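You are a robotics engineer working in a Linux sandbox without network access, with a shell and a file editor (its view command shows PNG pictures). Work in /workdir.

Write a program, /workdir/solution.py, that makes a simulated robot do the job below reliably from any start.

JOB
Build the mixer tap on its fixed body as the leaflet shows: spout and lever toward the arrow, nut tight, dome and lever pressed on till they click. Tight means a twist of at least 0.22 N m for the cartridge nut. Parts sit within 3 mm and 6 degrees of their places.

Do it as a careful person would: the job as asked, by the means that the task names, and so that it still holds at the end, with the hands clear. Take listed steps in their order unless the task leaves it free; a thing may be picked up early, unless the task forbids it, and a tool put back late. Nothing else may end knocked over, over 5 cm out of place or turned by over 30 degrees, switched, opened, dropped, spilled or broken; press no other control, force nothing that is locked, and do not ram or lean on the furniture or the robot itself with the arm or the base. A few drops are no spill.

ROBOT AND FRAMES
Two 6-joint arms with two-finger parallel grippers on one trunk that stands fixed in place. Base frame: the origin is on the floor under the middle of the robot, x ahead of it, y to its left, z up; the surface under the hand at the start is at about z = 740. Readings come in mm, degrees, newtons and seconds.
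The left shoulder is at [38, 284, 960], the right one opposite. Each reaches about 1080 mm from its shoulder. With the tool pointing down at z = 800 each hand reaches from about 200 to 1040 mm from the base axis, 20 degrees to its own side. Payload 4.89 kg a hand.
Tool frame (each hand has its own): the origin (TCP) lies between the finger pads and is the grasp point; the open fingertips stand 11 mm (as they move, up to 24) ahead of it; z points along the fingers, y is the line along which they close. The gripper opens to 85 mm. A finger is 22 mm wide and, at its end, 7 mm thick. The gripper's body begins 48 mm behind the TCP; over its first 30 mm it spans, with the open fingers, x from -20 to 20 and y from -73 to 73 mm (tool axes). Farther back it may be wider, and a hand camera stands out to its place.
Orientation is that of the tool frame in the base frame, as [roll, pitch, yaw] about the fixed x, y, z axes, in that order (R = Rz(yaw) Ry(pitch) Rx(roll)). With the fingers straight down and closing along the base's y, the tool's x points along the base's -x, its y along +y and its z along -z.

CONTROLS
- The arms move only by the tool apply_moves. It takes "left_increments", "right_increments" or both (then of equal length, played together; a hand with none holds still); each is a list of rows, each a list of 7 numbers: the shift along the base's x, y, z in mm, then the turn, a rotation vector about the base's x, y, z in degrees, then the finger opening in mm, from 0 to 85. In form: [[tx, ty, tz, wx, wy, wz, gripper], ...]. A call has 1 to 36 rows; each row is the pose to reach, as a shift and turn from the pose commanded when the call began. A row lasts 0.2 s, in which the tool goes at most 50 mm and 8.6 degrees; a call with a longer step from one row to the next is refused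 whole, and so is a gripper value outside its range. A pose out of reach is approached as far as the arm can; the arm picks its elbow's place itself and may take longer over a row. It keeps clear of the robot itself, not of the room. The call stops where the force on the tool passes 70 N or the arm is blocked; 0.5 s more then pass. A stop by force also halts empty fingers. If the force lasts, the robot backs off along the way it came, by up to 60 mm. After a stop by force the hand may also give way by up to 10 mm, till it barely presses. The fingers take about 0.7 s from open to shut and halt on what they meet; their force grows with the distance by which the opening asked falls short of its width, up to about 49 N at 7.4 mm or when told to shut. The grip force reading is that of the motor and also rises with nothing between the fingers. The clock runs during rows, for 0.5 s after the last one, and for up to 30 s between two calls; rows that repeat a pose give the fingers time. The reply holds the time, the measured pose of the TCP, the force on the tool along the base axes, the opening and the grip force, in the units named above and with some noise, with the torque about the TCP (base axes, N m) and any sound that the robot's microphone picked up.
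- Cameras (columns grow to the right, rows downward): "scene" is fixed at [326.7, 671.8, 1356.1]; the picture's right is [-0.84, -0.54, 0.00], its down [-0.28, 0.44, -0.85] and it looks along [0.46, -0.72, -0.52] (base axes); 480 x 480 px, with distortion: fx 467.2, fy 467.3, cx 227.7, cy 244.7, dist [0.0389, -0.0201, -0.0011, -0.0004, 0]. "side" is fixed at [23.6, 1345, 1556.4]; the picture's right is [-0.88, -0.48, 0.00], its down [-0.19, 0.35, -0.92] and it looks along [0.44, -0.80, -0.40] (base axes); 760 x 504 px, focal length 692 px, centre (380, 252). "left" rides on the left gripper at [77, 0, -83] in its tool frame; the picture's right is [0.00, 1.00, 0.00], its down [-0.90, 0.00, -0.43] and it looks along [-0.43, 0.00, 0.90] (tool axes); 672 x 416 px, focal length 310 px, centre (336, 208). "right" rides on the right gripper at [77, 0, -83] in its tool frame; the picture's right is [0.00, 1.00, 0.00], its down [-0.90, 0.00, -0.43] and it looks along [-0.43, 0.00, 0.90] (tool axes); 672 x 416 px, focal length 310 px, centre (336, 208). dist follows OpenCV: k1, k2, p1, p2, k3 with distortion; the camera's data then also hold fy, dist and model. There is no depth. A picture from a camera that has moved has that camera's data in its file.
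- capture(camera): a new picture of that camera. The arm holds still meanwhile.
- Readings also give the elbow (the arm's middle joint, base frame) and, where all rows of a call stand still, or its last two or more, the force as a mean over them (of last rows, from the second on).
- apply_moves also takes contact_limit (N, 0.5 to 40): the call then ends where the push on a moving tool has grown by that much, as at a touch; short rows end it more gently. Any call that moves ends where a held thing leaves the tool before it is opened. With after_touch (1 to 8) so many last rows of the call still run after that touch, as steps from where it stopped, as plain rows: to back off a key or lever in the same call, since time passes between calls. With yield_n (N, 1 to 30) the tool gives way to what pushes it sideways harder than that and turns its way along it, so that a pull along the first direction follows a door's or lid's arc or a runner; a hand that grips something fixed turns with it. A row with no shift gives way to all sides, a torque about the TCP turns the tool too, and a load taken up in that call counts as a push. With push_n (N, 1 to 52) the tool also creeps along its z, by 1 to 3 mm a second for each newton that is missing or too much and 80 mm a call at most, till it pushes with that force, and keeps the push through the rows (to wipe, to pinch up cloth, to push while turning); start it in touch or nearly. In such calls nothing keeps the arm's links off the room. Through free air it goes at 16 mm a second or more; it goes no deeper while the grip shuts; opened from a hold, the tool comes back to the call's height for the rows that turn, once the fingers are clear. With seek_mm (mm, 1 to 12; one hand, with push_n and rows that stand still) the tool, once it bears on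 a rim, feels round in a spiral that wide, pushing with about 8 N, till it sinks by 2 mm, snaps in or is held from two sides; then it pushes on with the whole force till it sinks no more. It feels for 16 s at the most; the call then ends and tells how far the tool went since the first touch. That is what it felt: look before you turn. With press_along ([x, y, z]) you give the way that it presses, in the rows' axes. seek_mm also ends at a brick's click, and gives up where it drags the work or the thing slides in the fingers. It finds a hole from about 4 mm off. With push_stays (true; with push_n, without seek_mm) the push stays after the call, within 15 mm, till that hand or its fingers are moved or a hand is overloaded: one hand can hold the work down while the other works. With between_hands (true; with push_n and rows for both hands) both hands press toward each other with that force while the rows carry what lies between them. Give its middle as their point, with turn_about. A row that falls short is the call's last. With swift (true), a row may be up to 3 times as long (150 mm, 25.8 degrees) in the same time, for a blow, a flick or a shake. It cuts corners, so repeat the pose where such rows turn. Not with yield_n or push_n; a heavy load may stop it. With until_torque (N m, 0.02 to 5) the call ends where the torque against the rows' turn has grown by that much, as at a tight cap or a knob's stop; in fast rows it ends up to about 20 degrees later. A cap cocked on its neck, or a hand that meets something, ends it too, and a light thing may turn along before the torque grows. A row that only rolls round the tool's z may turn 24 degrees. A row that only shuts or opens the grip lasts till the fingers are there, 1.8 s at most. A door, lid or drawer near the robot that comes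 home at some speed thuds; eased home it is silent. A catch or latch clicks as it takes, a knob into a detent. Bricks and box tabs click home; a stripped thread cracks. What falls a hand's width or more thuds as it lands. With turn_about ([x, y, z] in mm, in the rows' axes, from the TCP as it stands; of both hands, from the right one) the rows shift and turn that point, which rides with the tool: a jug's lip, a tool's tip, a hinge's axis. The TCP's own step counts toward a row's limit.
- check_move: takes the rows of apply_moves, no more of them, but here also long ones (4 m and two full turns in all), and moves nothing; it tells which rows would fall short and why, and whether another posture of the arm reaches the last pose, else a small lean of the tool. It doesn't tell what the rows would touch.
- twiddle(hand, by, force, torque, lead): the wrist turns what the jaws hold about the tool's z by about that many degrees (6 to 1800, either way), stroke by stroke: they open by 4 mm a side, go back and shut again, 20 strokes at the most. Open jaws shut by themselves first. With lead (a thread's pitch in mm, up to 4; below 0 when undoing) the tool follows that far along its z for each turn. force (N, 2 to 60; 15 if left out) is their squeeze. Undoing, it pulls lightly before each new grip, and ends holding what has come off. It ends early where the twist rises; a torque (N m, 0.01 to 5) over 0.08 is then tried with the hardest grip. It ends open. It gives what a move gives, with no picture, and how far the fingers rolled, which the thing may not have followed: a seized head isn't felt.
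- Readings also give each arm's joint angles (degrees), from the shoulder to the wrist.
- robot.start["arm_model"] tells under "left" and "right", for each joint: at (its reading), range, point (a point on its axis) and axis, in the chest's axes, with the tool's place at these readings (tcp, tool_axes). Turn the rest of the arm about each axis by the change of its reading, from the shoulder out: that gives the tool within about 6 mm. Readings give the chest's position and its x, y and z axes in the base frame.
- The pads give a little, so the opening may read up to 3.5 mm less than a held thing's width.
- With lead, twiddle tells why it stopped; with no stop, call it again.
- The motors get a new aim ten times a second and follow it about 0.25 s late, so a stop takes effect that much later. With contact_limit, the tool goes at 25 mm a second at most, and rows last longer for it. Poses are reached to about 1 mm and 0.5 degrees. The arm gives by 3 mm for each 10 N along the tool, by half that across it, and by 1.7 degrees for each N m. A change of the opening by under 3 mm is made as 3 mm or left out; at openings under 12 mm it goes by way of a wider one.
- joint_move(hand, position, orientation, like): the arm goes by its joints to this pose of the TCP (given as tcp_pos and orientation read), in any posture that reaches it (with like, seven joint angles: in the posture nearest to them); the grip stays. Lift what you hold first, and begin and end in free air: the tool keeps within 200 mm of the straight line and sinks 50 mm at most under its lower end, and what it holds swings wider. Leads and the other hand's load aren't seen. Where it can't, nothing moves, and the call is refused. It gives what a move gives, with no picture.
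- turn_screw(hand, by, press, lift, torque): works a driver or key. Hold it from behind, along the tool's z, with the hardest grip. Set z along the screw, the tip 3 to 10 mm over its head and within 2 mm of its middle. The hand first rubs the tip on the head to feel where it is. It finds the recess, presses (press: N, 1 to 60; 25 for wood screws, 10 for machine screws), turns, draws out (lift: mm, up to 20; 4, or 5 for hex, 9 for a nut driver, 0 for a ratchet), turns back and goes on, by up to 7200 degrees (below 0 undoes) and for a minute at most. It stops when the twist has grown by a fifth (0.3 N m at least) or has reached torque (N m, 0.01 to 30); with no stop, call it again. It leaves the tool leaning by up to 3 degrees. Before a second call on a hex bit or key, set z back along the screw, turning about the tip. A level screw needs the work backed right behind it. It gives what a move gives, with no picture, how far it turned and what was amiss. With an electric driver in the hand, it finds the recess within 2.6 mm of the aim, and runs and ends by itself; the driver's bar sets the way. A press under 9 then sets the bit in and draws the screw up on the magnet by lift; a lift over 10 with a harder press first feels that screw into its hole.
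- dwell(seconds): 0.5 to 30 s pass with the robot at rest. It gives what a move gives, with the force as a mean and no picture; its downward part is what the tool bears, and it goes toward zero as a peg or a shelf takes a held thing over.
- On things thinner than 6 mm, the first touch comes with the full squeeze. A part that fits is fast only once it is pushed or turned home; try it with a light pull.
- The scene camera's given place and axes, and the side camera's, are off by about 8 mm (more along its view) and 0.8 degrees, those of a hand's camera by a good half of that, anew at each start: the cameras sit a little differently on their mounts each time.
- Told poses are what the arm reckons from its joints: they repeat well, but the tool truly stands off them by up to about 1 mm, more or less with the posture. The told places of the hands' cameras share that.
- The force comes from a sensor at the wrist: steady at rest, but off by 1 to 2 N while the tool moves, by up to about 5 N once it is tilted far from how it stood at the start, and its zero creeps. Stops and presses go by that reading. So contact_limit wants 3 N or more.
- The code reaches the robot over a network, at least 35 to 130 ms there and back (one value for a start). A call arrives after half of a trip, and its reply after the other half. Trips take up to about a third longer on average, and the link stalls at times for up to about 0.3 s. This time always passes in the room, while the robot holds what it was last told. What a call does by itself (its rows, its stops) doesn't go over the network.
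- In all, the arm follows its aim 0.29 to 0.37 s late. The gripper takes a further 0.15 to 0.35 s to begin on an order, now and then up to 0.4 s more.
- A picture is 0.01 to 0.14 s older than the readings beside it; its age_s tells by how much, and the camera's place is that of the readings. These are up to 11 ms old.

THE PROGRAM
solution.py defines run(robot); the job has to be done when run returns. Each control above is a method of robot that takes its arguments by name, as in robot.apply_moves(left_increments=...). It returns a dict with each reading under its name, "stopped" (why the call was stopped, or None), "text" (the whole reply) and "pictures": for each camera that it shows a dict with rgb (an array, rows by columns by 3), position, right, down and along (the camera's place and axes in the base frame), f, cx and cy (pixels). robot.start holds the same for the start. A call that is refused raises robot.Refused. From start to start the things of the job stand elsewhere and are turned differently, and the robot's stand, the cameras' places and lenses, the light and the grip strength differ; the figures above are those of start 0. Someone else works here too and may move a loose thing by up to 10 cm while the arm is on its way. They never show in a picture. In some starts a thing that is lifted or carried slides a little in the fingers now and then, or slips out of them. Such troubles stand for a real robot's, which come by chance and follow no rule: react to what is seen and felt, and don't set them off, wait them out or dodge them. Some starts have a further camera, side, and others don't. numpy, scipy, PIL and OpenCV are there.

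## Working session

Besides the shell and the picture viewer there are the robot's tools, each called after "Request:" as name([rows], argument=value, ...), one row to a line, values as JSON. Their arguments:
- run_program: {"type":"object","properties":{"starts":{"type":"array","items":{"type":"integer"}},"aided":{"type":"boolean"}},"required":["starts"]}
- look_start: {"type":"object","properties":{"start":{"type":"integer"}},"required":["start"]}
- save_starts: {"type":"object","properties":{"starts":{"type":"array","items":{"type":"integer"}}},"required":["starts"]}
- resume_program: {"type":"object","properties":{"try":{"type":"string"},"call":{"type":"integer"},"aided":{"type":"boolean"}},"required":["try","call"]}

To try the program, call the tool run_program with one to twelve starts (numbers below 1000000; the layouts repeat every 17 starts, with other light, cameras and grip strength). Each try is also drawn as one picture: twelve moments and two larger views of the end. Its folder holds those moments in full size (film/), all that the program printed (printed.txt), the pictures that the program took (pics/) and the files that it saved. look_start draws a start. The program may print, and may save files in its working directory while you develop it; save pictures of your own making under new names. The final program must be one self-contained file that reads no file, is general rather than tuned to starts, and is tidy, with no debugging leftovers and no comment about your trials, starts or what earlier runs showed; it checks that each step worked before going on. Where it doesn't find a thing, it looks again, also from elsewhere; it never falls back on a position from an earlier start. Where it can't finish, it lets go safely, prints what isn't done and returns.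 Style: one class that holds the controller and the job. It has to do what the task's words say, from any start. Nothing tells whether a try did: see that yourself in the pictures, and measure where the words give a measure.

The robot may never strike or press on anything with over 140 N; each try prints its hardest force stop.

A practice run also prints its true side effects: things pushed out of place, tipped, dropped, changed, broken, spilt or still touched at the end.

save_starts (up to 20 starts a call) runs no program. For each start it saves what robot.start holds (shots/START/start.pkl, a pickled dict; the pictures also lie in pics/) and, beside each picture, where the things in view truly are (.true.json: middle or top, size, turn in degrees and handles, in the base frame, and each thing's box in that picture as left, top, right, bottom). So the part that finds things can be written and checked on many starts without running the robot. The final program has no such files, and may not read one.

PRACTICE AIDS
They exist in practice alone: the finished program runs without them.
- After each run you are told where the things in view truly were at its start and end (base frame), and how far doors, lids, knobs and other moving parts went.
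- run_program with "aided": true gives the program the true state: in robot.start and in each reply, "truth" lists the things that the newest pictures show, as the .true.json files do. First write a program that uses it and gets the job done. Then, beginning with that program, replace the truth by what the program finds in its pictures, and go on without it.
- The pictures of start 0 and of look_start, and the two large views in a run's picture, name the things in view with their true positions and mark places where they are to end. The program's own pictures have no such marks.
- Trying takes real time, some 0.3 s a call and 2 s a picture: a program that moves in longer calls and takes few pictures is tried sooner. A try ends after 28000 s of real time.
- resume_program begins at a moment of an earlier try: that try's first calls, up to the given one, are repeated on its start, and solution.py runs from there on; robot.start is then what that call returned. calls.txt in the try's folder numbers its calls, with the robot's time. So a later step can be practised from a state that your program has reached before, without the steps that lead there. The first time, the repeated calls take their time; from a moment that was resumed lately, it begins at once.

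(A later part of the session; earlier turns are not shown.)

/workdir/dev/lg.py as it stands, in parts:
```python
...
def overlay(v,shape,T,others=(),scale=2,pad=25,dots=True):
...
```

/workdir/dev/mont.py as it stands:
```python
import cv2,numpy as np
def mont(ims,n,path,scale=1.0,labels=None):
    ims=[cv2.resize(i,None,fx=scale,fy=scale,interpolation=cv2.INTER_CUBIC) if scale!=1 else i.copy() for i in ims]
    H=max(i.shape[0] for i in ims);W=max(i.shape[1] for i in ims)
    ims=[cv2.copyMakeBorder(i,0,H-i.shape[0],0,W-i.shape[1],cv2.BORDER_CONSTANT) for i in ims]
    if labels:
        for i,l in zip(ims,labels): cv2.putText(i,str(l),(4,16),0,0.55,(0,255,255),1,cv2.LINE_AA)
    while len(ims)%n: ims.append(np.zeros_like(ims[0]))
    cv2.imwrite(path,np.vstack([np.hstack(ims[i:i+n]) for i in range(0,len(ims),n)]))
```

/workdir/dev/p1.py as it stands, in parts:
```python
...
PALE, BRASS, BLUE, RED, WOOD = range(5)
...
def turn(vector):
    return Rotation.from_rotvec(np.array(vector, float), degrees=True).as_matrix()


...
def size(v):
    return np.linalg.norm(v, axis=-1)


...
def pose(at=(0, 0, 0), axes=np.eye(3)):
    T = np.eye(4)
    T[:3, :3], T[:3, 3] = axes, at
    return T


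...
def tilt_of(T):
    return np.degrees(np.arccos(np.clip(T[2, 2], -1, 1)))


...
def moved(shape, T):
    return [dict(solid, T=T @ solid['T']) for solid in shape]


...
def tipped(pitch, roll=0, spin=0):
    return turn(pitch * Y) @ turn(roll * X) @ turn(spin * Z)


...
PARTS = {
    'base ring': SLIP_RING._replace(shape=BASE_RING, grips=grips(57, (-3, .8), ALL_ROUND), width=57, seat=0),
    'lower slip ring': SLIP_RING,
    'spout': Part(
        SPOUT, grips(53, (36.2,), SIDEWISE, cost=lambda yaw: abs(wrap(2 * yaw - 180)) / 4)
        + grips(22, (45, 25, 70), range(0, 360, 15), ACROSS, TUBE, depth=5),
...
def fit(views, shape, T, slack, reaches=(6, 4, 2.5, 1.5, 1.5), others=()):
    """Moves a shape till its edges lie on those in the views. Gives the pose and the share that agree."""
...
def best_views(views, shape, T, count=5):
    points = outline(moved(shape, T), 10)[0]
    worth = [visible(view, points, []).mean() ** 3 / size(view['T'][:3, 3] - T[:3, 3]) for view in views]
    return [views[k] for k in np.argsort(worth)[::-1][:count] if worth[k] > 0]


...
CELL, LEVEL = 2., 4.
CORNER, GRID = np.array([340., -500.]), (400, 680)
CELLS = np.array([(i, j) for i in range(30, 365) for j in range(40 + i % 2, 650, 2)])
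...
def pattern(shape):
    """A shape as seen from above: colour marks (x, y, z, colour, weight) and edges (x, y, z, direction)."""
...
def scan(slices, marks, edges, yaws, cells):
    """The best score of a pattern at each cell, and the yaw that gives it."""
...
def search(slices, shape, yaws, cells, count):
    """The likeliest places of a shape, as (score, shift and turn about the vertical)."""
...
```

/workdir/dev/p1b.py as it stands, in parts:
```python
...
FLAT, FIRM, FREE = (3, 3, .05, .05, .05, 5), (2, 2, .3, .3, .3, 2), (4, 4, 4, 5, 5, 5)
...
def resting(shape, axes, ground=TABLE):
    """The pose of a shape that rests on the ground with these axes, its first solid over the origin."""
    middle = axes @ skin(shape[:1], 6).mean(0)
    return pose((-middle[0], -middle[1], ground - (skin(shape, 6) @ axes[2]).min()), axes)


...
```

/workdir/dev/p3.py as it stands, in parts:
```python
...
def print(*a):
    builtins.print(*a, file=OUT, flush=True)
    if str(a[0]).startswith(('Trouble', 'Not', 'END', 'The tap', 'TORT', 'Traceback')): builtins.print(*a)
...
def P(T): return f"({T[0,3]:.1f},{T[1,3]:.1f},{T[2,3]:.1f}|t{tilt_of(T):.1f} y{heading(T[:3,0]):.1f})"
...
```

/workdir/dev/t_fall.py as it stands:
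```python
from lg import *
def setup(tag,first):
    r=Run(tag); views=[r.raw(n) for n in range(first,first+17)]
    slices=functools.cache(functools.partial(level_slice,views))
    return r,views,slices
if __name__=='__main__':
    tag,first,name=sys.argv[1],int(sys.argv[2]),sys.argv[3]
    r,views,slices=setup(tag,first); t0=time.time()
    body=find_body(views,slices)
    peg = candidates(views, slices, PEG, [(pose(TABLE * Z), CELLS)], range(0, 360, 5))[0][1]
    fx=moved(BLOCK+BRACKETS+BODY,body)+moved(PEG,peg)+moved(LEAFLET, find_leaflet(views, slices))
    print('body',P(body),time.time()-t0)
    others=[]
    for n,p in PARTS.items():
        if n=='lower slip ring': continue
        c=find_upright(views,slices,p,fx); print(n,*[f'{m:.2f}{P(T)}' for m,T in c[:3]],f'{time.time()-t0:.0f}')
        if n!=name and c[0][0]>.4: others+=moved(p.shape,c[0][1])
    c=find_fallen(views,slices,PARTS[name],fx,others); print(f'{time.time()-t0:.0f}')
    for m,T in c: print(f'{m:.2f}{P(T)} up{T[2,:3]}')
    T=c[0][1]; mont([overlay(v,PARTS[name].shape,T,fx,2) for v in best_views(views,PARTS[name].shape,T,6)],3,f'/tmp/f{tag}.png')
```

View /tmp/a.png

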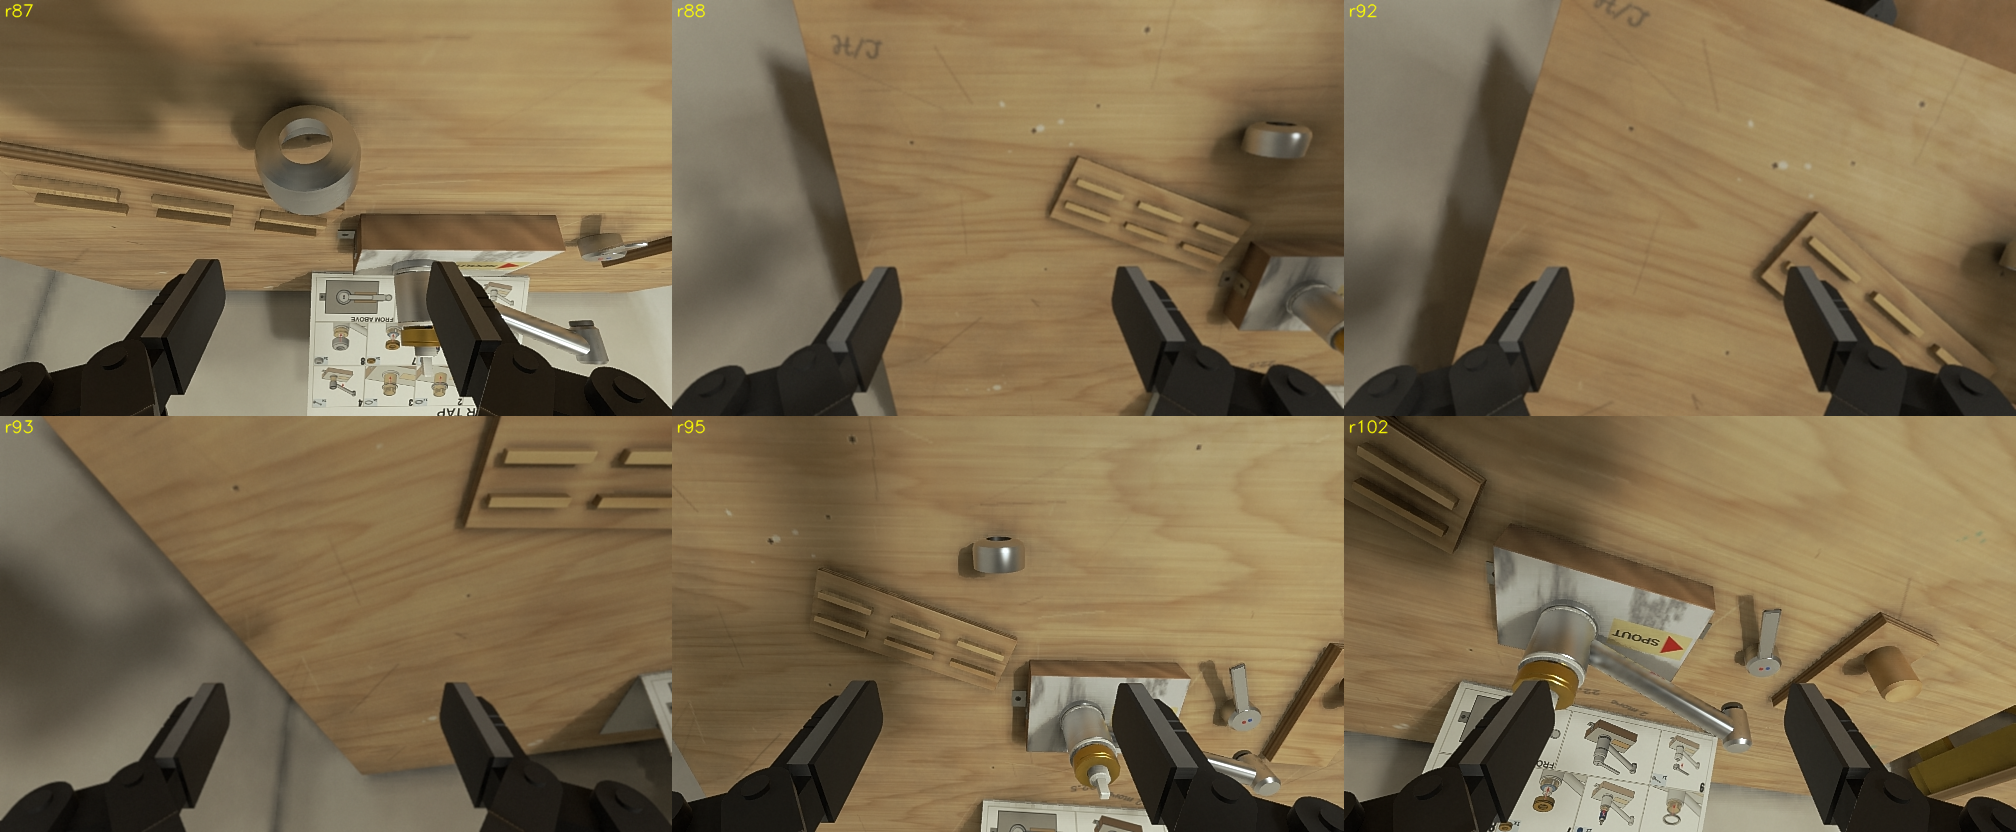

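```bash
cd /workdir/dev; cat > t_e.py <<'E'
from t_fall import *
r,views,slices=setup('66',88)
part=PARTS['dome']
T=pose((575,108,768.5),turn(-90*Z)@tipped(0,90))
T,q=fit(best_views(views,part.shape,T),part.shape,T,FREE,(7,5,4,3,2,1.5,1.5)); print(P(T),q)
cells=CELLS[size(CORNER+CELLS*CELL-(562,108))<20]
for axes in part.tumbles:
    lie=resting(part.shape,axes)
    s=search(slices,moved(part.shape,lie),range(0,360,15),cells,1)[0]
    m,e=pattern(moved(part.shape,lie))
    a=scan(slices,m,e[:0],range(0,360,15),cells)[0].max(); b=scan(slices,m[:0],e,range(0,360,15),cells)[0].max()
    print(round(tilt_of(lie)),f'{s[0]:.2f} col {a:.2f} edge {b:.2f}',P(s[1]@lie),len(m),len(e))
ims=[]
for z in (744,760,776,792):
    s=slices(float(z))[60:170,250:360]
    ims.append(cv2.resize((255*np.clip(s[...,PALE],0,1)).astype(np.uint8)[...,None].repeat(3,2),None,fx=4,fy=4))
mont(ims+[overlay(v,part.shape,T,[],3) for v in best_views(views,part.shape,T,4)],4,'/tmp/a.png')
E
python t_e.py
```

```text
(576.2,108.7,768.1|t89.5 y-89.4) 0.6313849811678318
0 0.51 col 0.36 edge 0.18 (562.0,102.0,740.0|t0.0 y-135.0) 112 72
15 0.53 col 0.41 edge 0.18 (561.0,104.3,747.3|t15.0 y-165.0) 112 72
30 0.58 col 0.45 edge 0.20 (565.3,106.7,754.2|t30.0 y-135.0) 112 72
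45 0.59 col 0.48 edge 0.17 (561.8,110.7,760.0|t45.0 y75.0) 112 72
60 0.64 col 0.49 edge 0.16 (557.5,109.3,764.5|t60.0 y75.0) 112 72
75 0.65 col 0.56 edge 0.18 (559.6,110.0,767.4|t75.0 y90.0) 112 64
90 0.72 col 0.55 edge 0.18 (551.1,102.0,768.3|t90.0 y90.0) 112 72
105 0.61 col 0.54 edge 0.15 (572.0,118.4,771.6|t75.0 y0.0) 112 45
120 0.63 col 0.50 edge 0.21 (576.5,104.7,774.8|t60.0 y-105.0) 112 72
135 0.54 col 0.41 edge 0.19 (569.1,102.7,775.6|t45.0 y-120.0) 112 72
150 0.53 col 0.41 edge 0.22 (565.3,98.7,774.0|t30.0 y-135.0) 112 72
165 0.54 col 0.37 edge 0.21 (559.3,106.1,771.0|t15.0 y-120.0) 112 72
180 0.44 col 0.30 edge 0.20 (560.0,104.0,768.5|t0.0 y105.0) 112 72
```

View /tmp/a.png

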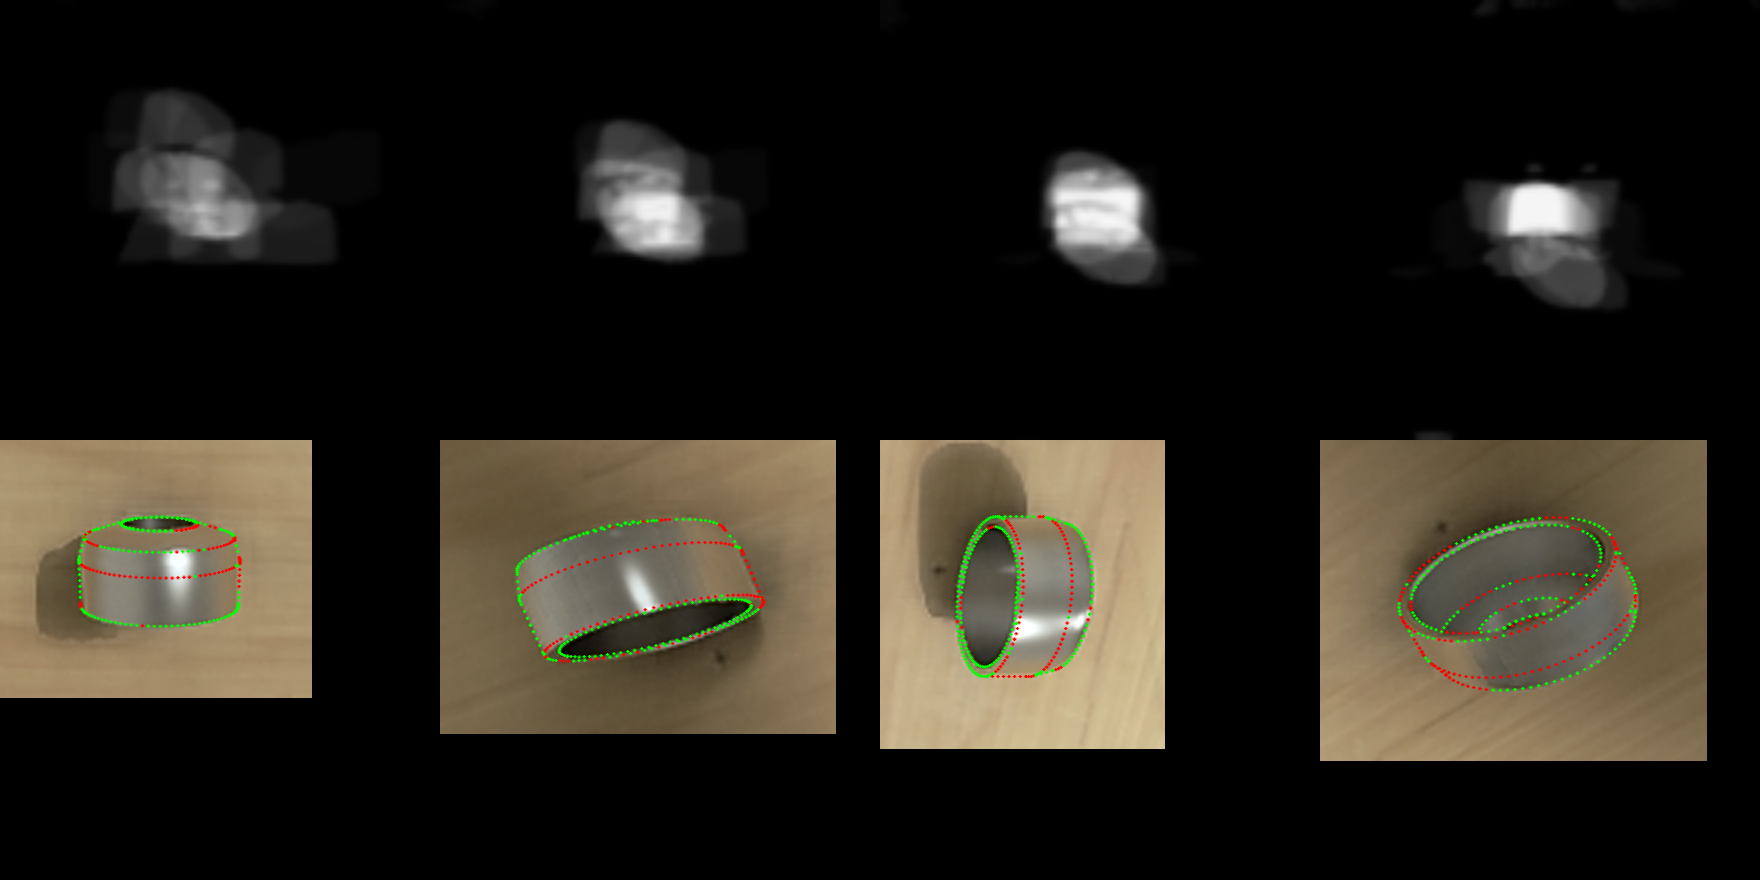

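```bash
cd /workdir/dev; grep -h "hold x" ../runs/027_start6[6-9]/log.txt | cut -c1-200; python lg.py 68 3 3 47:hold 50:hold 142:hold
```

```text
   hold x2 pic[20] stiff q0.83 d[-0.21 -0.47  0.19 -0.    0.    0.  ] best q0.83 d[-0.21 -0.47  0.19 -0.    0.    0.  ] -> (-0.8,-0.5,16.7|l0.0 y60.0)
   hold x2 pic[21] stiff q0.83 d[-0.03 -0.01  0.01  0.    0.   -0.  ] best q0.83 d[-0.03 -0.01  0.01  0.    0.   -0.  ] -> (-0.8,-0.5,16.7|l0.0 y60.0)
   hold x2 pic[22] stiff q0.82 d[ 0.05  0.    0.02  0.    0.   -0.  ] best q0.82 d[ 0.05  0.    0.02  0.    0.   -0.  ] -> (-0.7,-0.5,16.8|l0.0 y60.0)
   hold x28 pic[26] stiff q0.25 d[ 0.56 -0.28  0.08 -0.    0.    0.  ] best q0.51 d[-0.3  -0.46 -0.17  0.    0.63 -0.05] -> (-4.1,-0.5,13.0|l0.6 y70.0)
   hold x28 pic[27] stiff q0.51 d[ 0.09  0.01 -0.11  0.    0.   -0.04] best q0.67 d[ 0.43  0.07  0.2  -0.   -0.38  0.07] -> (0.4,-0.4,9.2|l0.2 y70.0)
   hold x2 pic[28] stiff q0.76 d[-0.03 -0.05  0.07  0.   -0.   -0.02] best q0.76 d[-0.05 -0.05  0.06  0.   -0.12 -0.01] -> (0.3,-0.4,9.3|l0.2 y70.0)
   hold x2 pic[32] stiff q0.65 d[-0.08 -0.26  0.09 -0.   -0.    0.16] best q0.67 d[-0.25 -0.26  0.02 -0.   -0.6   0.35] -> (-0.7,-0.3,56.8|l0.0 y-89.8)
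   hold x2 pic[33] stiff q0.69 d[ 0.11 -0.   -0.06 -0.   -0.    0.  ] best q0.69 d[ 0.11 -0.   -0.06 -0.   -0.    0.  ] -> (-0.6,-0.3,56.8|l0.0 y-89.8)
   hold x28 pic[34] stiff q0.57 d[ 0.45 -0.15 -0.03 -0.    0.    0.25] best q0.67 d[ 2.06 -0.05 -0.01 -0.01  2.25  0.33] -> (1.5,-0.3,56.8|l2.3 y-89.5)
   hold x2 pic[38] stiff q0.74 d[-0.11 -0.42  0.05 -0.    0.    0.  ] best q0.74 d[-0.08 -0.42  0.02 -0.    0.08  0.  ] -> (0.1,-0.4,17.9|l0.0 y70.0)
   hold x2 pic[39] stiff q0.74 d[ 0.01  0.01  0.05 -0.    0.    0.  ] best q0.74 d[ 0.01  0.01  0.05 -0.    0.    0.  ] -> (0.1,-0.4,17.9|l0.0 y70.0)
   hold x2 pic[40] stiff q0.76 d[ 0.04 -0.01  0.06  0.    0.   -0.  ] best q0.76 d[ 0.11 -0.01  0.02  0.    0.34 -0.03] -> (0.1,-0.4,18.0|l0.0 y70.0)
   hold x28 pic[44] stiff q0.60 d[-0.34  0.74  0.21 -0.   -0.    0.  ] best q0.69 d[-0.63  0.77  0.07 -0.01 -1.14  0.  ] -> (5.9,0.8,38.1|l6.9 y159.9)
   hold x28 pic[51] stiff q0.58 d[ 0.59 -0.43  0.05 -0.    0.   -0.  ] best q0.76 d[ 3.3  -0.43 -0.   -0.   -0.66  0.  ] -> (-0.7,-0.4,81.9|l0.7 y90.0)
   hold x2 pic[52] stiff q0.69 d[ 0.17 -0.04 -0.05 -0.    0.   -0.  ] best q0.73 d[ 0.29 -0.01  0.01 -0.    0.4  -0.  ] -> (-0.5,-0.5,81.9|l0.7 y90.0)
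   hold x2 pic[53] stiff q0.71 d[-0.16 -0.03  0.01 -0.    0.   -0.  ] best q0.72 d[-0.08 -0.03  0.01 -0.    0.1  -0.  ] -> (-0.7,-0.5,81.9|l0.7 y90.0)
   hold x2 pic[57] stiff q0.71 d[ 0.09  0.25  0.11  0.   -0.   -0.06] best q0.73 d[ 0.04  0.26  0.16  0.   -0.68 -0.04] -> (-0.4,0.2,24.1|l0.0 y-45.1)
   hold x2 pic[60] stiff q0.73 d[-0.06 -0.49  0.09  0.   -0.    0.1 ] best q0.73 d[-0.09 -0.47  0.11  0.   -0.12 -0.03] -> (-0.0,-0.5,24.5|l0.0 y-44.9)
   hold x2 pic[61] stiff q0.73 d[ 0.   -0.01  0.06  0.   -0.   -0.01] best q0.74 d[-0.02 -0.01  0.07  0.   -0.07 -0.01] -> (-0.0,-0.5,24.6|l0.0 y-44.9)
   hold x2 pic[62] stiff q0.69 d[ 0.08  0.08  0.05  0.    0.   -0.05] best q0.69 d[ 0.07  0.09  0.06  0.   -0.08  0.03] -> (0.1,-0.4,24.6|l0.0 y-45.0)
   hold x28 pic[66] stiff q0.48 d[-0.2   0.18 -0.34 -0.   -0.    0.53] best q0.48 d[-0.2   0.18 -0.34 -0.   -0.    0.53] -> (8.5,0.2,24.5|l24.0 y32.8)
   hold x28 pic[86] stiff q0.58 d[ 0.13 -0.47  0.02 -0.    0.    0.86] best q0.58 d[ 0.13 -0.47  0.02 -0.    0.    0.86] -> (-1.8,-0.5,10.0|l140.0 y90.9)
   hold x2 pic[20] stiff q0.77 d[-0.37  0.04  0.45 -0.    0.    0.  ] best q0.79 d[-0.2   0.04  0.18 -0.    0.59  0.16] -> (-0.5,0.0,17.3|l0.0 y-70.0)
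   hold x2 pic[21] stiff q0.79 d[-0.19 -0.06  0.16 -0.    0.    0.  ] best q0.80 d[-0.05 -0.04 -0.01  0.    0.37 -0.  ] -> (-0.7,-0.0,17.4|l0.0 y-70.0)
   hold x2 pic[22] stiff q0.77 d[ 0.04 -0.03 -0.02  0.    0.   -0.  ] best q0.80 d[ 0.23 -0.02  0.02  0.    0.81 -0.03] -> (-0.7,-0.0,17.4|l0.0 y-70.0)
   hold x2 pic[26] stiff q0.69 d[-0.22 -0.02  0.16  0.    0.   -0.  ] best q0.69 d[-0.15 -0.02  0.07  0.    0.23 -0.03] -> (-0.4,-0.0,17.5|l0.0 y-80.0)
   hold x2 pic[27] stiff q0.66 d[-0.01  0.01 -0.01 -0.   -0.    0.  ] best q0.66 d[-0.01  0.01 -0.01 -0.   -0.    0.  ] -> (-0.4,-0.0,17.5|l0.0 y-80.0)
   hold x2 pic[28] stiff q0.76 d[ 0.07 -0.02 -0.02  0.    0.   -0.  ] best q0.77 d[ 0.2  -0.    0.17  0.    0.98 -0.01] -> (-0.3,-0.0,17.5|l0.0 y-80.0)
   hold x2 pic[32] stiff q0.63 d[-0.19 -0.06 -0.03 -0.   -0.   -0.56] best q0.64 d[-0.44  0.03 -0.05  0.   -0.61 -0.39] -> (-0.1,-0.1,56.9|l0.0 y-90.6)
   hold x2 pic[33] stiff q0.71 d[ 0.09  0.01 -0.05 -0.   -0.    0.05] best q0.71 d[ 0.09  0.01 -0.05 -0.   -0.    0.05] -> (-0.0,-0.1,56.9|l0.0 y-90.5)
   hold x28 pic[34] stiff q0.55 d[ 0.35 -0.14 -0.05 -0.    0.    0.24] best q0.58 d[ 2.02 -0.12  0.04 -0.    1.85  0.72] -> (0.3,-0.2,56.8|l0.0 y-90.3)
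   hold x2 pic[38] stiff q0.69 d[-0.36 -0.    0.16  0.    0.   -0.  ] best q0.69 d[-0.25 -0.    0.02  0.    0.34 -0.06] -> (0.1,-0.0,18.0|l0.0 y-80.0)
   hold x2 pic[39] stiff q0.65 d[-0.    0.04  0.02 -0.   -0.    0.  ] best q0.65 d[-0.    0.04  0.02 -0.    0.    0.  ] -> (0.1,0.0,18.1|l0.0 y-80.0)
   hold x2 pic[40] stiff q0.67 d[ 0.03  0.01  0.14  0.    0.   -0.  ] best q0.69 d[ 0.28 -0.05  0.15  0.    1.13 -0.03] -> (0.2,0.0,18.2|l0.0 y-80.0)
   hold x2 pic[48] stiff q0.72 d[-0.41  0.18  0.05 -0.   -0.   -0.  ] best q0.79 d[-0.55  0.17  0.09 -0.   -0.98 -0.  ] -> (-0.9,0.2,77.9|l0.0 y-90.0)
   hold x2 pic[49] stiff q0.76 d[ 0.37 -0.08  0.05 -0.   -0.   -0.  ] best q0.77 d[ 0.33 -0.08  0.05 -0.   -0.11 -0.  ] -> (-0.6,0.1,78.0|l0.0 y-90.0)
   hold x2 pic[50] stiff q0.75 d[ 0.2 -0.1 -0.  -0.   0.  -0. ] best q0.75 d[ 0.2 -0.1 -0.  -0.   0.  -0. ] -> (-0.4,0.0,78.0|l0.0 y-90.0)
   hold x2 pic[54] stiff q0.64 d[-0.17  0.22 -0.02  0.   -0.    0.39] best q0.64 d[-0.17  0.22 -0.02  0.   -0.    0.39] -> (0.3,0.2,23.4|l0.0 y-44.6)
   hold x28 pic[55] stiff q0.45 d[-1.93 -0.07 -0.21  0.   -0.   -0.09] best q0.58 d[ 1.51 -0.14  0.45 -0.    2.44  0.58] -> (1.8,0.1,19.8|l2.4 y-44.1)
   hold x28 pic[56] stiff q0.58 d[ 0.29 -0.06  0.14 -0.   -0.    0.27] best q0.62 d[ 0.67 -0.04  0.24  0.    1.12 -0.5 ] -> (2.1,0.0,20.0|l2.4 y-43.8)
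   hold x28 pic[60] stiff q0.60 d[ 0.2   0.08  0.14  0.   -0.    0.  ] best q0.64 d[ 0.02  0.06  0.15  0.   -0.43  0.03] -> (0.1,0.1,23.1|l0.0 y15.0)
   hold x28 pic[63] stiff q0.59 d[ 0.78 -0.15  0.54  0.    0.    0.  ] best q0.59 d[ 0.82 -0.16  0.53  0.    0.07 -0.  ] -> (0.2,-0.2,23.3|l0.0 y-15.0)
   hold x2 pic[64] stiff q0.65 d[-0.21  0.07  0.26 -0.   -0.    0.  ] best q0.66 d[-0.38  0.08  0.29 -0.   -0.23 -0.03] -> (0.0,-0.1,23.5|l0.0 y-15.0)
   hold x2 pic[65] stiff q0.68 d[-0.45 -0.02  0.43 -0.    0.    0.  ] best q0.69 d[-0.2  -0.    0.26 -0.    0.58  0.13] -> (-0.4,-0.1,24.0|l0.0 y-15.0)
   hold x2 pic[87] stiff q0.63 d[-0.16 -0.15  0.2  -0.   -0.    0.63] best q0.63 d[-0.17 -0.15  0.21 -0.    0.01  0.63] -> (-0.1,-0.2,25.9|l0.0 y-179.4)
   hold x2 pic[88] stiff q0.66 d[-0.07  0.07  0.04  0.    0.    0.35] best q0.68 d[-0.28  0.04  0.12  0.   -1.33  0.11] -> (-0.2,-0.1,26.0|l0.0 y-179.0)
   hold x2 pic[89] stiff q0.66 d[-0.13  0.01  0.07  0.    0.   -0.  ] best q0.69 d[-0.11  0.01  0.08  0.    0.38  0.04] -> (-0.3,-0.1,26.0|l0.0 y-179.0)
   hold x28 pic[20] stiff q0.62 d[-0.18 -0.02  0.3   0.    0.   -0.  ] best q0.62 d[-0.08 -0.06  0.11 -0.    0.43  0.04] -> (-0.3,-0.0,16.0|l0.0 y-80.0)
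   hold x28 pic[21] stiff q0.54 d[-0.29 -0.01  0.11 -0.    0.    0.01] best q0.54 d[-0.25 -0.03  0.08 -0.    0.12  0.03] -> (-0.6,-0.0,16.1|l0.0 y-80.0)
   hold x28 pic[22] stiff q0.58 d[ 0.14 -0.1   0.03 -0.    0.    0.  ] best q0.58 d[ 0.14 -0.1   0.03 -0.    0.    0.  ] -> (-0.4,-0.1,16.1|l0.0 y-80.0)
   hold x2 pic[26] stiff q0.69 d[-0.27  0.77  0.29  0.    0.   -0.01] best q0.69 d[-0.27  0.77  0.29  0.    0.   -0.01] -> (-0.3,0.8,18.6|l0.0 y-80.0)
   hold x28 pic[29] stiff q0.55 d[-0.26 -0.23  0.04  0.   -0.   -0.  ] best q0.56 d[-0.27 -0.19  0.13  0.   -0.4   0.08] -> (0.2,-0.2,20.4|l0.0 y-0.0)
   hold x28 pic[30] stiff q0.51 d[-0.07 -0.09  0.09  0.    0.   -0.  ] best q0.53 d[-0.1   0.04  0.19  0.   -0.89  0.02] -> (0.1,-0.3,20.4|l0.0 y-0.0)
   hold x28 pic[31] stiff q0.59 d[ 0.35  0.11  0.01  0.    0.   -0.  ] best q0.59 d[ 0.35  0.11  0.01  0.    0.   -0.  ] -> (0.5,-0.2,20.5|l0.0 y-0.0)
   hold x28 pic[35] stiff q0.34 d[ 1.41 -0.55  0.57 -0.    0.    1.59] best q0.39 d[-2.9  -0.62  0.36  0.   -1.61  0.12] -> (1.4,-0.5,57.3|l0.0 y-88.4)
   hold x28 pic[36] stiff q0.49 d[-0.38  0.1   0.37  0.   -0.   -2.14] best q0.55 d[-0.98 -0.05  0.23  0.01 -2.08 -1.54] -> (1.1,-0.4,57.7|l0.0 y-90.6)
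   hold x28 pic[37] stiff q0.46 d[ 0.11  0.05 -0.07 -0.    0.    0.03] best q0.50 d[ 2.03 -0.08  0.04 -0.    2.15  0.52] -> (1.2,-0.4,57.6|l0.0 y-90.5)
   hold x2 pic[41] stiff q0.69 d[-0.26  0.86  0.18 -0.   -0.    0.  ] best q0.70 d[-0.29  0.85  0.23 -0.   -0.1  -0.01] -> (-0.4,0.9,17.9|l0.0 y-70.0)
   hold x28 pic[44] stiff q0.54 d[ 0.07 -0.16  0.08  0.    0.   -0.  ] best q0.54 d[ 0.07 -0.16  0.08  0.    0.   -0.  ] -> (0.4,-0.2,20.2|l0.0 y-0.0)
   hold x28 pic[45] stiff q0.52 d[-0.01  0.   -0.01  0.   -0.   -0.  ] best q0.52 d[-0.01  0.   -0.01  0.   -0.   -0.  ] -> (0.4,-0.2,20.1|l0.0 y-0.0)
   hold x28 pic[46] stiff q0.45 d[-0.03  0.43  0.03  0.    0.    0.  ] best q0.55 d[-2.31  0.02 -0.02  0.    1.02 -0.53] -> (2.1,-0.1,24.1|l13.0 y-0.5)
   hold x28 pic[47] stiff q0.29 d[-0.13  0.17  0.02  0.   -0.   -0.51] best q0.50 d[ 2.38 -0.21  0.07  0.   -0.57 -0.07] -> (0.5,-0.4,20.2|l0.5 y-0.6)
   hold x28 pic[48] stiff q0.49 d[-0.06  0.3  -0.13  0.   -0.   -0.1 ] best q0.51 d[-0.17  0.36  0.05 -0.   -1.19 -0.09] -> (0.4,-0.1,20.1|l0.5 y-0.7)
   hold x28 pic[49] stiff q0.46 d[ 1.6  -0.09  0.05 -0.   -0.   -0.  ] best q0.54 d[-0.69 -0.05 -0.04 -0.   -3.12  1.16] -> (2.0,-0.1,20.1|l0.5 y-0.7)
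   hold x28 pic[50] stiff q0.26 d[-0.72  0.35  0.03  0.   -0.   -0.01] best q0.56 d[-2.9   0.02 -0.25  0.01 -5.41  1.23] -> (-0.9,-0.1,19.9|l17.0 y0.5)
   hold x28 pic[51] stiff q0.57 d[ 0.11 -0.01 -0.08  0.    0.    0.58] best q0.58 d[-3.65 -0.03 -0.15  0.   -0.53  0.42] -> (-0.7,-0.1,19.8|l17.0 y1.1)
   hold x28 pic[90] stiff q0.53 d[ 0.06 -0.08 -0.01  0.   -0.    0.  ] best q0.53 d[ 0.06 -0.09  0.02  0.   -0.06  0.  ] -> (0.1,-0.1,20.0|l0.0 y100.0)
   hold x28 pic[91] stiff q0.51 d[ 0.12 -0.12 -0.01  0.   -0.   -0.  ] best q0.51 d[ 0.12 -0.12 -0.01  0.   -0.   -0.  ] -> (0.2,-0.2,20.0|l0.0 y100.0)
   hold x28 pic[92] stiff q0.46 d[-0.11 -0.08  0.02  0.    0.   -0.  ] best q0.51 d[ 0.5  -0.11  0.01  0.   -1.62  0.2 ] -> (0.1,-0.3,20.0|l0.0 y100.0)
   hold x28 pic[100] stiff q0.53 d[-1.39  0.21  0.02  0.   -0.    0.  ] best q0.65 d[ 1.33  0.18 -0.06 -0.    0.37 -0.  ] -> (-2.3,0.2,81.9|l0.4 y180.0)
   hold x2 pic[101] stiff q0.63 d[ 0.74 -0.1  -0.   -0.    0.   -0.  ] best q0.70 d[ 0.91 -0.07 -0.02 -0.    0.79 -0.  ] -> (-1.6,0.1,81.9|l0.4 y180.0)
   hold x28 pic[102] stiff q0.49 d[-0.26 -0.18 -0.02  0.    0.   -0.  ] best q0.57 d[ 1.03 -0.2  -0.02  0.    1.54 -0.  ] -> (-1.8,-0.1,81.9|l0.4 y180.0)
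   hold x2 pic[106] stiff q0.65 d[-0.19  0.97  0.26 -0.   -0.    0.46] best q0.66 d[-0.21  0.97  0.27 -0.   -0.23  0.37] -> (4.6,1.0,25.3|l8.0 y15.6)
   hold x28 pic[109] stiff q0.55 d[-0.17 -0.06  0.11  0.   -0.    3.02] best q0.57 d[-0.27 -0.04  0.13  0.   -0.42  3.  ] -> (-0.4,-0.1,23.6|l0.0 y108.0)
   hold x28 pic[110] stiff q0.57 d[-0.51  0.06 -0.02  0.   -0.    3.73] best q0.57 d[-0.5   0.07 -0.02 -0.   -0.27  3.54] -> (-0.9,-0.0,23.6|l0.0 y111.7)
   hold x28 pic[111] stiff q0.58 d[ 0.41 -0.09 -0.06  0.    0.    1.19] best q0.59 d[ 0.51 -0.08 -0.09  0.    0.75  1.13] -> (-0.5,-0.1,23.6|l0.0 y112.9)
   hold x28 pic[115] stiff q0.54 d[-0.34 -0.13  0.12  0.   -0.    3.44] best q0.59 d[ -0.41  -0.09   0.1    0.02 -12.85   1.91] -> (-7.4,-0.1,24.7|l16.0 y122.5)
   hold x28 pic[118] stiff q0.52 d[ 0.35 -0.08 -0.01  0.   -0.    0.  ] best q0.58 d[ 0.1  -0.17 -0.04 -0.   -0.82 -0.2 ] -> (0.5,-0.1,22.9|l0.0 y105.0)
   hold x28 pic[119] stiff q0.52 d[ 0.19 -0.08 -0.16  0.   -0.    0.  ] best q0.61 d[ 3.53 -0.02  0.16 -0.   -0.96 -0.21] -> (-0.0,-0.1,23.0|l1.0 y104.8)
   hold x28 pic[120] stiff q0.48 d[-0.03  0.02  0.01  0.    0.    0.  ] best q0.57 d[ 0.09  0.03 -0.09 -0.    0.98  0.  ] -> (0.1,-0.1,22.9|l0.0 y104.8)
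   hold x28 pic[142] stiff q0.54 d[ 0.2  -0.08  0.05 -0.    0.   -0.1 ] best q0.64 d[ 1.26 -0.15  0.17 -0.01 -6.56 -1.04] -> (0.3,-0.1,25.2|l5.4 y-1.0)
   hold x2 pic[143] stiff q0.65 d[-0.07  0.03  0.15  0.   -0.    0.  ] best q0.67 d[-0.24  0.05  0.18  0.   -0.6   0.09] -> (0.3,-0.1,25.3|l5.4 y-1.0)
   hold x28 pic[163] stiff q0.46 d[ 0.2  -0.    0.01  0.   -0.   -0.02] best q0.47 d[-0.05 -0.04  0.05  0.   -1.63 -0.03] -> (0.4,-0.0,25.3|l0.0 y180.0)
   hold x28 pic[164] stiff q0.55 d[-0.04 -0.22 -0.03 -0.    0.   -0.36] best q0.57 d[ 0.11 -0.33 -0.07 -0.    1.42 -0.23] -> (0.3,-0.2,25.3|l0.0 y179.6)
   hold x28 pic[165] stiff q0.54 d[ 0.06  0.15  0.02  0.    0.   -0.27] best q0.57 d[ 0.1   0.05  0.04  0.    0.91 -0.15] -> (0.4,-0.1,25.3|l0.0 y179.3)
   hold x2 pic[20] stiff q0.82 d[-0.05 -0.01 -0.15  0.   -0.   -0.  ] best q0.82 d[-0.05 -0.01 -0.15  0.   -0.   -0.  ] -> (-0.1,-0.0,16.7|l0.0 y60.0)
   hold x2 pic[21] stiff q0.85 d[ 0.   -0.   -0.03  0.   -0.   -0.01] best q0.85 d[-0.03 -0.    0.01  0.   -0.08  0.01] -> (-0.1,-0.0,16.6|l0.0 y60.0)
   hold x2 pic[22] stiff q0.79 d[ 0.03  0.03  0.03  0.    0.   -0.  ] best q0.81 d[ 0.13  0.03  0.09  0.    0.54 -0.02] -> (-0.1,0.0,16.7|l0.0 y60.0)
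   hold x2 pic[26] stiff q0.76 d[-0.09  0.01  0.21 -0.    0.    0.  ] best q0.76 d[-0.09  0.01  0.21 -0.    0.    0.  ] -> (-0.4,0.0,17.8|l0.0 y70.0)
   hold x2 pic[27] stiff q0.70 d[ 0.01  0.03 -0.07 -0.   -0.    0.01] best q0.70 d[ 0.01  0.03 -0.07 -0.   -0.    0.01] -> (-0.4,0.0,17.8|l0.0 y70.0)
   hold x2 pic[28] stiff q0.78 d[ 0.06 -0.05 -0.2  -0.    0.    0.  ] best q0.78 d[ 0.06 -0.05 -0.2  -0.    0.    0.  ] -> (-0.4,-0.0,17.6|l0.0 y70.0)
   hold x2 pic[32] stiff q0.67 d[ 0.1  -0.05  0.1   0.    0.    0.06] best q0.67 d[ 0.12 -0.05  0.1   0.    0.03  0.06] -> (0.2,-0.0,56.1|l0.0 y-89.9)
   hold x2 pic[33] stiff q0.71 d[ 0.14 -0.03 -0.06  0.    0.   -0.05] best q0.71 d[ 0.14 -0.03 -0.06  0.    0.   -0.05] -> (0.3,-0.1,56.0|l0.0 y-90.0)
   hold x2 pic[34] stiff q0.64 d[ 0.29 -0.    0.   -0.    0.    0.04] best q0.66 d[1.52 0.02 0.05 0.01 1.63 0.04] -> (0.6,-0.1,56.0|l0.0 y-90.0)
   hold x2 pic[38] stiff q0.69 d[-0.04 -0.01 -0.11  0.   -0.   -0.  ] best q0.70 d[-0.11 -0.02 -0.    0.   -0.23  0.03] -> (0.0,-0.0,17.8|l0.0 y70.0)
   hold x2 pic[39] stiff q0.71 d[ 0.06  0.01 -0.09  0.   -0.   -0.  ] best q0.72 d[-0.02  0.02  0.    0.   -0.25  0.  ] -> (0.1,-0.0,17.7|l0.0 y70.0)
   hold x2 pic[40] stiff q0.68 d[ 0.05  0.01  0.02  0.    0.   -0.  ] best q0.68 d[ 0.05  0.01  0.02  0.    0.   -0.  ] -> (0.1,0.0,17.8|l0.0 y70.0)
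   hold x2 pic[48] stiff q0.72 d[ 0.05  0.01 -0.01  0.   -0.    0.  ] best q0.74 d[-0.23  0.06 -0.02  0.   -1.49  0.  ] -> (-0.4,0.0,77.4|l0.0 y90.0)
   hold x2 pic[49] stiff q0.77 d[ 0.07  0.01  0.02 -0.   -0.    0.  ] best q0.78 d[ 0.01  0.    0.01 -0.   -0.28  0.  ] -> (-0.3,0.0,77.4|l0.0 y90.0)
   hold x2 pic[50] stiff q0.78 d[0.34 0.03 0.01 0.   0.   0.  ] best q0.78 d[0.34 0.03 0.01 0.   0.   0.  ] -> (-0.0,0.1,77.5|l0.0 y90.0)
   hold x2 pic[54] stiff q0.64 d[ 0.29  0.16 -0.14  0.   -0.   -0.09] best q0.66 d[ 0.13  0.13 -0.01  0.   -0.61 -0.  ] -> (0.6,0.2,23.3|l0.0 y14.9)
   hold x2 pic[55] stiff q0.69 d[ 0.02  0.07 -0.14  0.   -0.    0.18] best q0.70 d[-0.04  0.02 -0.07 -0.   -0.46  0.17] -> (0.6,0.2,23.2|l0.0 y15.1)
   hold x2 pic[56] stiff q0.70 d[ 0.25 -0.11  0.09  0.   -0.   -0.37] best q0.70 d[ 0.19 -0.11  0.11 -0.   -0.26 -0.52] -> (0.8,0.1,23.2|l0.0 y14.7)
   hold x2 pic[60] stiff q0.62 d[ 0.46  0.02 -0.31  0.   -0.    0.  ] best q0.66 d[ 0.14  0.02 -0.17  0.   -0.49  0.02] -> (0.5,0.0,23.0|l0.0 y15.0)
   hold x2 pic[61] stiff q0.63 d[ 0.08  0.01 -0.19 -0.   -0.    0.  ] best q0.71 d[-0.44  0.    0.1  -0.   -0.73 -0.01] -> (0.6,0.0,22.8|l0.0 y15.0)
   hold x2 pic[62] stiff q0.71 d[ 0.05  0.   -0.04 -0.   -0.    0.  ] best q0.71 d[ 0.05  0.   -0.04 -0.   -0.    0.  ] -> (0.6,0.0,22.7|l0.0 y15.0)
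   hold x28 pic[66] stiff q0.57 d[-0.56  0.06 -0.09  0.   -0.   -0.43] best q0.65 d[-4.49  0.1  -0.25  0.   -1.49 -0.28] -> (-0.5,0.1,25.3|l1.5 y179.7)
   hold x2 pic[67] stiff q0.64 d[ 0.02 -0.07 -0.08  0.   -0.    0.07] best q0.70 d[-0.29 -0.12  0.02  0.   -1.68 -0.09] -> (-0.5,0.0,25.2|l1.5 y179.8)
   hold x2 pic[68] stiff q0.63 d[-0.09  0.06  0.02  0.   -0.   -0.06] best q0.72 d[-0.33 -0.04  0.1  -0.   -1.57 -0.16] -> (-0.8,-0.0,25.3|l3.1 y179.6)
```

View /tmp/a.png

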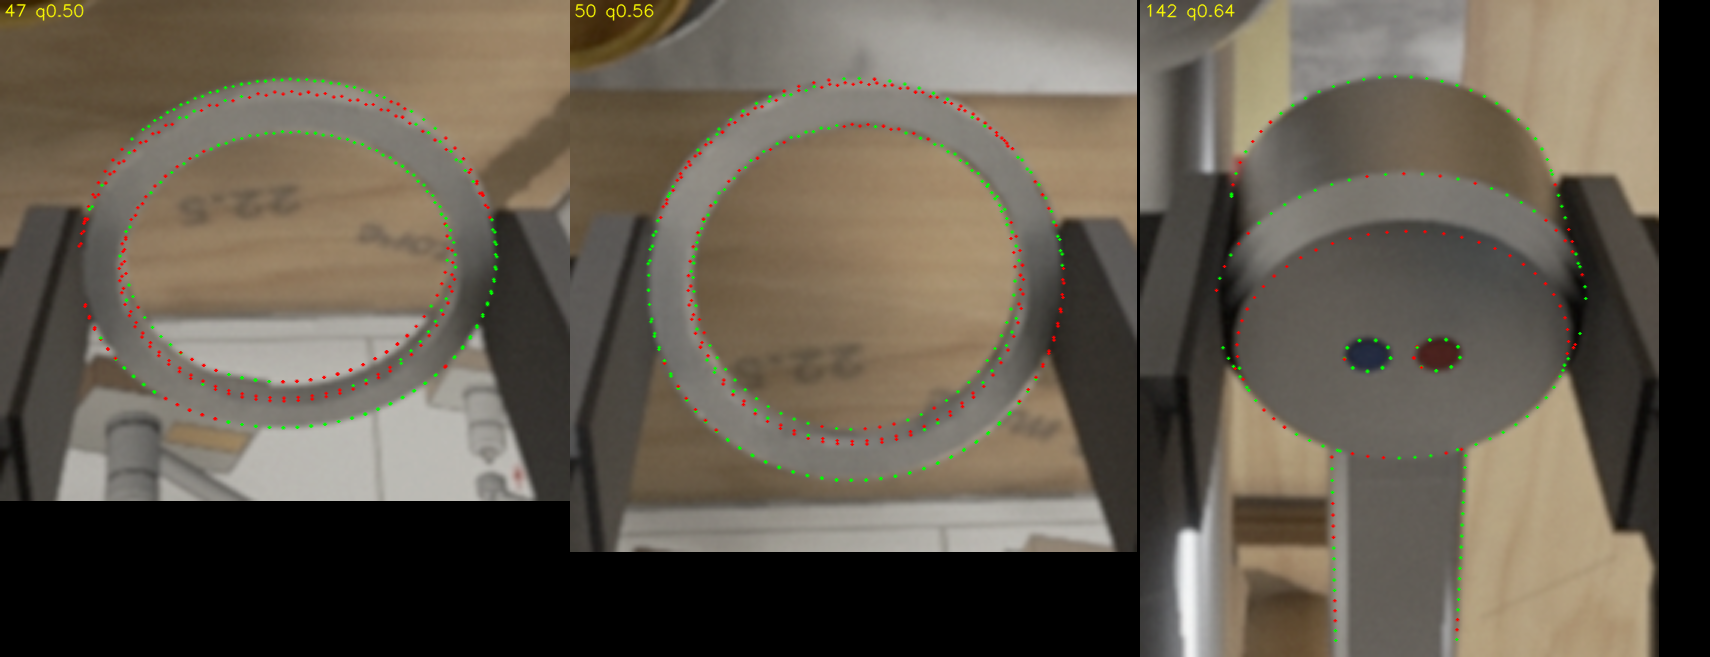

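```bash
cd /workdir/dev; grep -n -A32 "pic\[44\]" ../runs/027_start68/log.txt | cut -c1-220;  python lg.py 68 2 3 r45 r46 r49 46:hold 49:hold 45:tap
```

```text
83:   hold x28 pic[44] stiff q0.54 d[ 0.07 -0.16  0.08  0.    0.   -0.  ] best q0.54 d[ 0.07 -0.16  0.08  0.    0.   -0.  ] -> (0.4,-0.2,20.2|l0.0 y-0.0)
84:   measure_tap x1 pic[44] q0.56 d[ 0.05  0.36 -0.   -0.   -0.    0.  ] -> (775.8,119.7,778.0|t0.0 y90.2)
85-   hold x28 pic[45] stiff q0.52 d[-0.01  0.   -0.01  0.   -0.   -0.  ] best q0.52 d[-0.01  0.   -0.01  0.   -0.   -0.  ] -> (0.4,-0.2,20.1|l0.0 y-0.0)
86-   measure_tap x1 pic[44, 45] q0.49 d[-0.04 -0.02 -0.   -0.    0.   -0.  ] -> (775.7,119.7,778.0|t0.0 y90.2)
87-   force [ 0.5 -0.5 -0.5] z 892.5
88-   hold x28 pic[46] stiff q0.45 d[-0.03  0.43  0.03  0.    0.    0.  ] best q0.55 d[-2.31  0.02 -0.02  0.    1.02 -0.53] -> (2.1,-0.1,24.1|l13.0 y-0.5)
89-   lower False left -2.4 at (774.4,119.9,837.6|t13.0 y0.8)
90-present ('upper slip ring',) [197] t=462 cpu=127
91-   hold x28 pic[47] stiff q0.29 d[-0.13  0.17  0.02  0.   -0.   -0.51] best q0.50 d[ 2.38 -0.21  0.07  0.   -0.57 -0.07] -> (0.5,-0.4,20.2|l0.5 y-0.6)
92-   measure_tap x1 pic[47] q0.48 d[-0.18  0.05 -0.    0.    0.    0.  ] -> (775.6,119.7,778.0|t0.0 y90.2)
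93-   hold x28 pic[48] stiff q0.49 d[-0.06  0.3  -0.13  0.   -0.   -0.1 ] best q0.51 d[-0.17  0.36  0.05 -0.   -1.19 -0.09] -> (0.4,-0.1,20.1|l0.5 y-0.7)
94-   measure_tap x1 pic[47, 48] q0.46 d[-0.08  0.03 -0.    0.    0.    0.  ] -> (775.5,119.7,778.0|t0.0 y90.2)
95-   force [ 0.2 -0.1 -0.3] z 892.7
96-   [210] left {'contact_limit': 5} [774.0, 119.1, 873.2] F[0.5, -0.5, -0.2] w53.6   stopped in row 2 (left hand): the force on the tool changed by as much as w
97-   force [1.8 0.6 5. ] z 873.1
98-   hold x28 pic[49] stiff q0.46 d[ 1.6  -0.09  0.05 -0.   -0.   -0.  ] best q0.54 d[-0.69 -0.05 -0.04 -0.   -3.12  1.16] -> (2.0,-0.1,20.1|l0.5 y-0.7)
99-   lower False left 10.6 at (773.3,119.7,852.4|t0.3 y0.4)
100-present ('upper slip ring',) [213] t=495 cpu=143
101-   hold x28 pic[50] stiff q0.26 d[-0.72  0.35  0.03  0.   -0.   -0.01] best q0.56 d[-2.9   0.02 -0.25  0.01 -5.41  1.23] -> (-0.9,-0.1,19.9|l17.0 y0.5)
102-Trouble with the upper slip ring: the upper slip ring does not lie right in the fingers.
103-put_down () [216] t=504 cpu=148
104-   hold x28 pic[51] stiff q0.57 d[ 0.11 -0.01 -0.08  0.    0.    0.58] best q0.58 d[-3.65 -0.03 -0.15  0.   -0.53  0.42] -> (-0.7,-0.1,19.8|l17.0 y1.1)
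105-   [222] left {'contact_limit': 4} [603.9, 159.2, 763.0] F[0.6, 1.1, 1.1] w53.6   stopped in row 7 (left hand): the force on the tool changed by as much as w
106-   down (615.7,158.9,796.3|l16.9 y1.6) (480.3,-449.6,1029.5|l0.3 y-0.4) upper slip ring(600.0,160.0,740.0|t0.0 y-0.0)
107-map_table () [225] t=531 cpu=154
108-   upright ['lever'] 0.59(851.1,303.4,740.0|t0.0 y-31.1) 0.16(1020.9,-66.0,740.0|t0.0 y101.3) 0.16(1017.1,39.4,740.0|t0.0 y-97.1)
109-   upright ['dome'] 0.60(923.6,12.6,740.0|t0.0 y0.0) 0.09(734.7,78.4,778.0|t0.0 y0.0) 0.08(844.2,307.8,740.0|t0.0 y-0.0)
110-   upright ['nut'] 0.89(926.8,-81.4,740.0|t0.0 y20.4) 0.08(600.9,162.5,740.0|t0.0 y23.4) 0.07(909.9,-72.2,740.0|t0.0 y27.9)
111-   upright ['cartridge'] 0.52(675.1,-71.5,740.0|t0.0 y-145.9) 0.08(1017.3,287.4,758.0|t0.0 y104.2) 0.08(724.5,83.4,778.0|t0.0 y-139.5)
112-   upright ['upper slip ring'] 1.15(599.1,159.7,740.0|t0.0 y-0.0) 0.22(921.9,12.6,761.0|t0.0 y0.0) 0.11(732.0,76.2,778.0|t0.0 y-0.0)
113-   fallen ['upper slip ring'] 1.27(599.3,159.8,740.9|t1.4 y165.0) 0.84(599.2,159.8,741.3|t2.7 y-0.2) 0.31(599.3,160.1,747.7|t20.1 y-149.1)
114-   body (775.5,119.7,778.0|t0.0 y90.2) upper slip ring(599.1,159.7,740.0|t0.0 y-0.0) nut(926.8,-81.4,740.0|t0.0 y20.4) dome(923.6,12.6,740.0|t0.0 y0.0) lever(851.1,303.4,740.0|t0.0 y-31.1) cartridge(675.1,-71.5,740.0
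115-   plan left c20 w53 (599.1,159.7,760.7|l0.0 y50.0) direct=True
116-take ('upper slip ring',) [270] t=622 cpu=189
```

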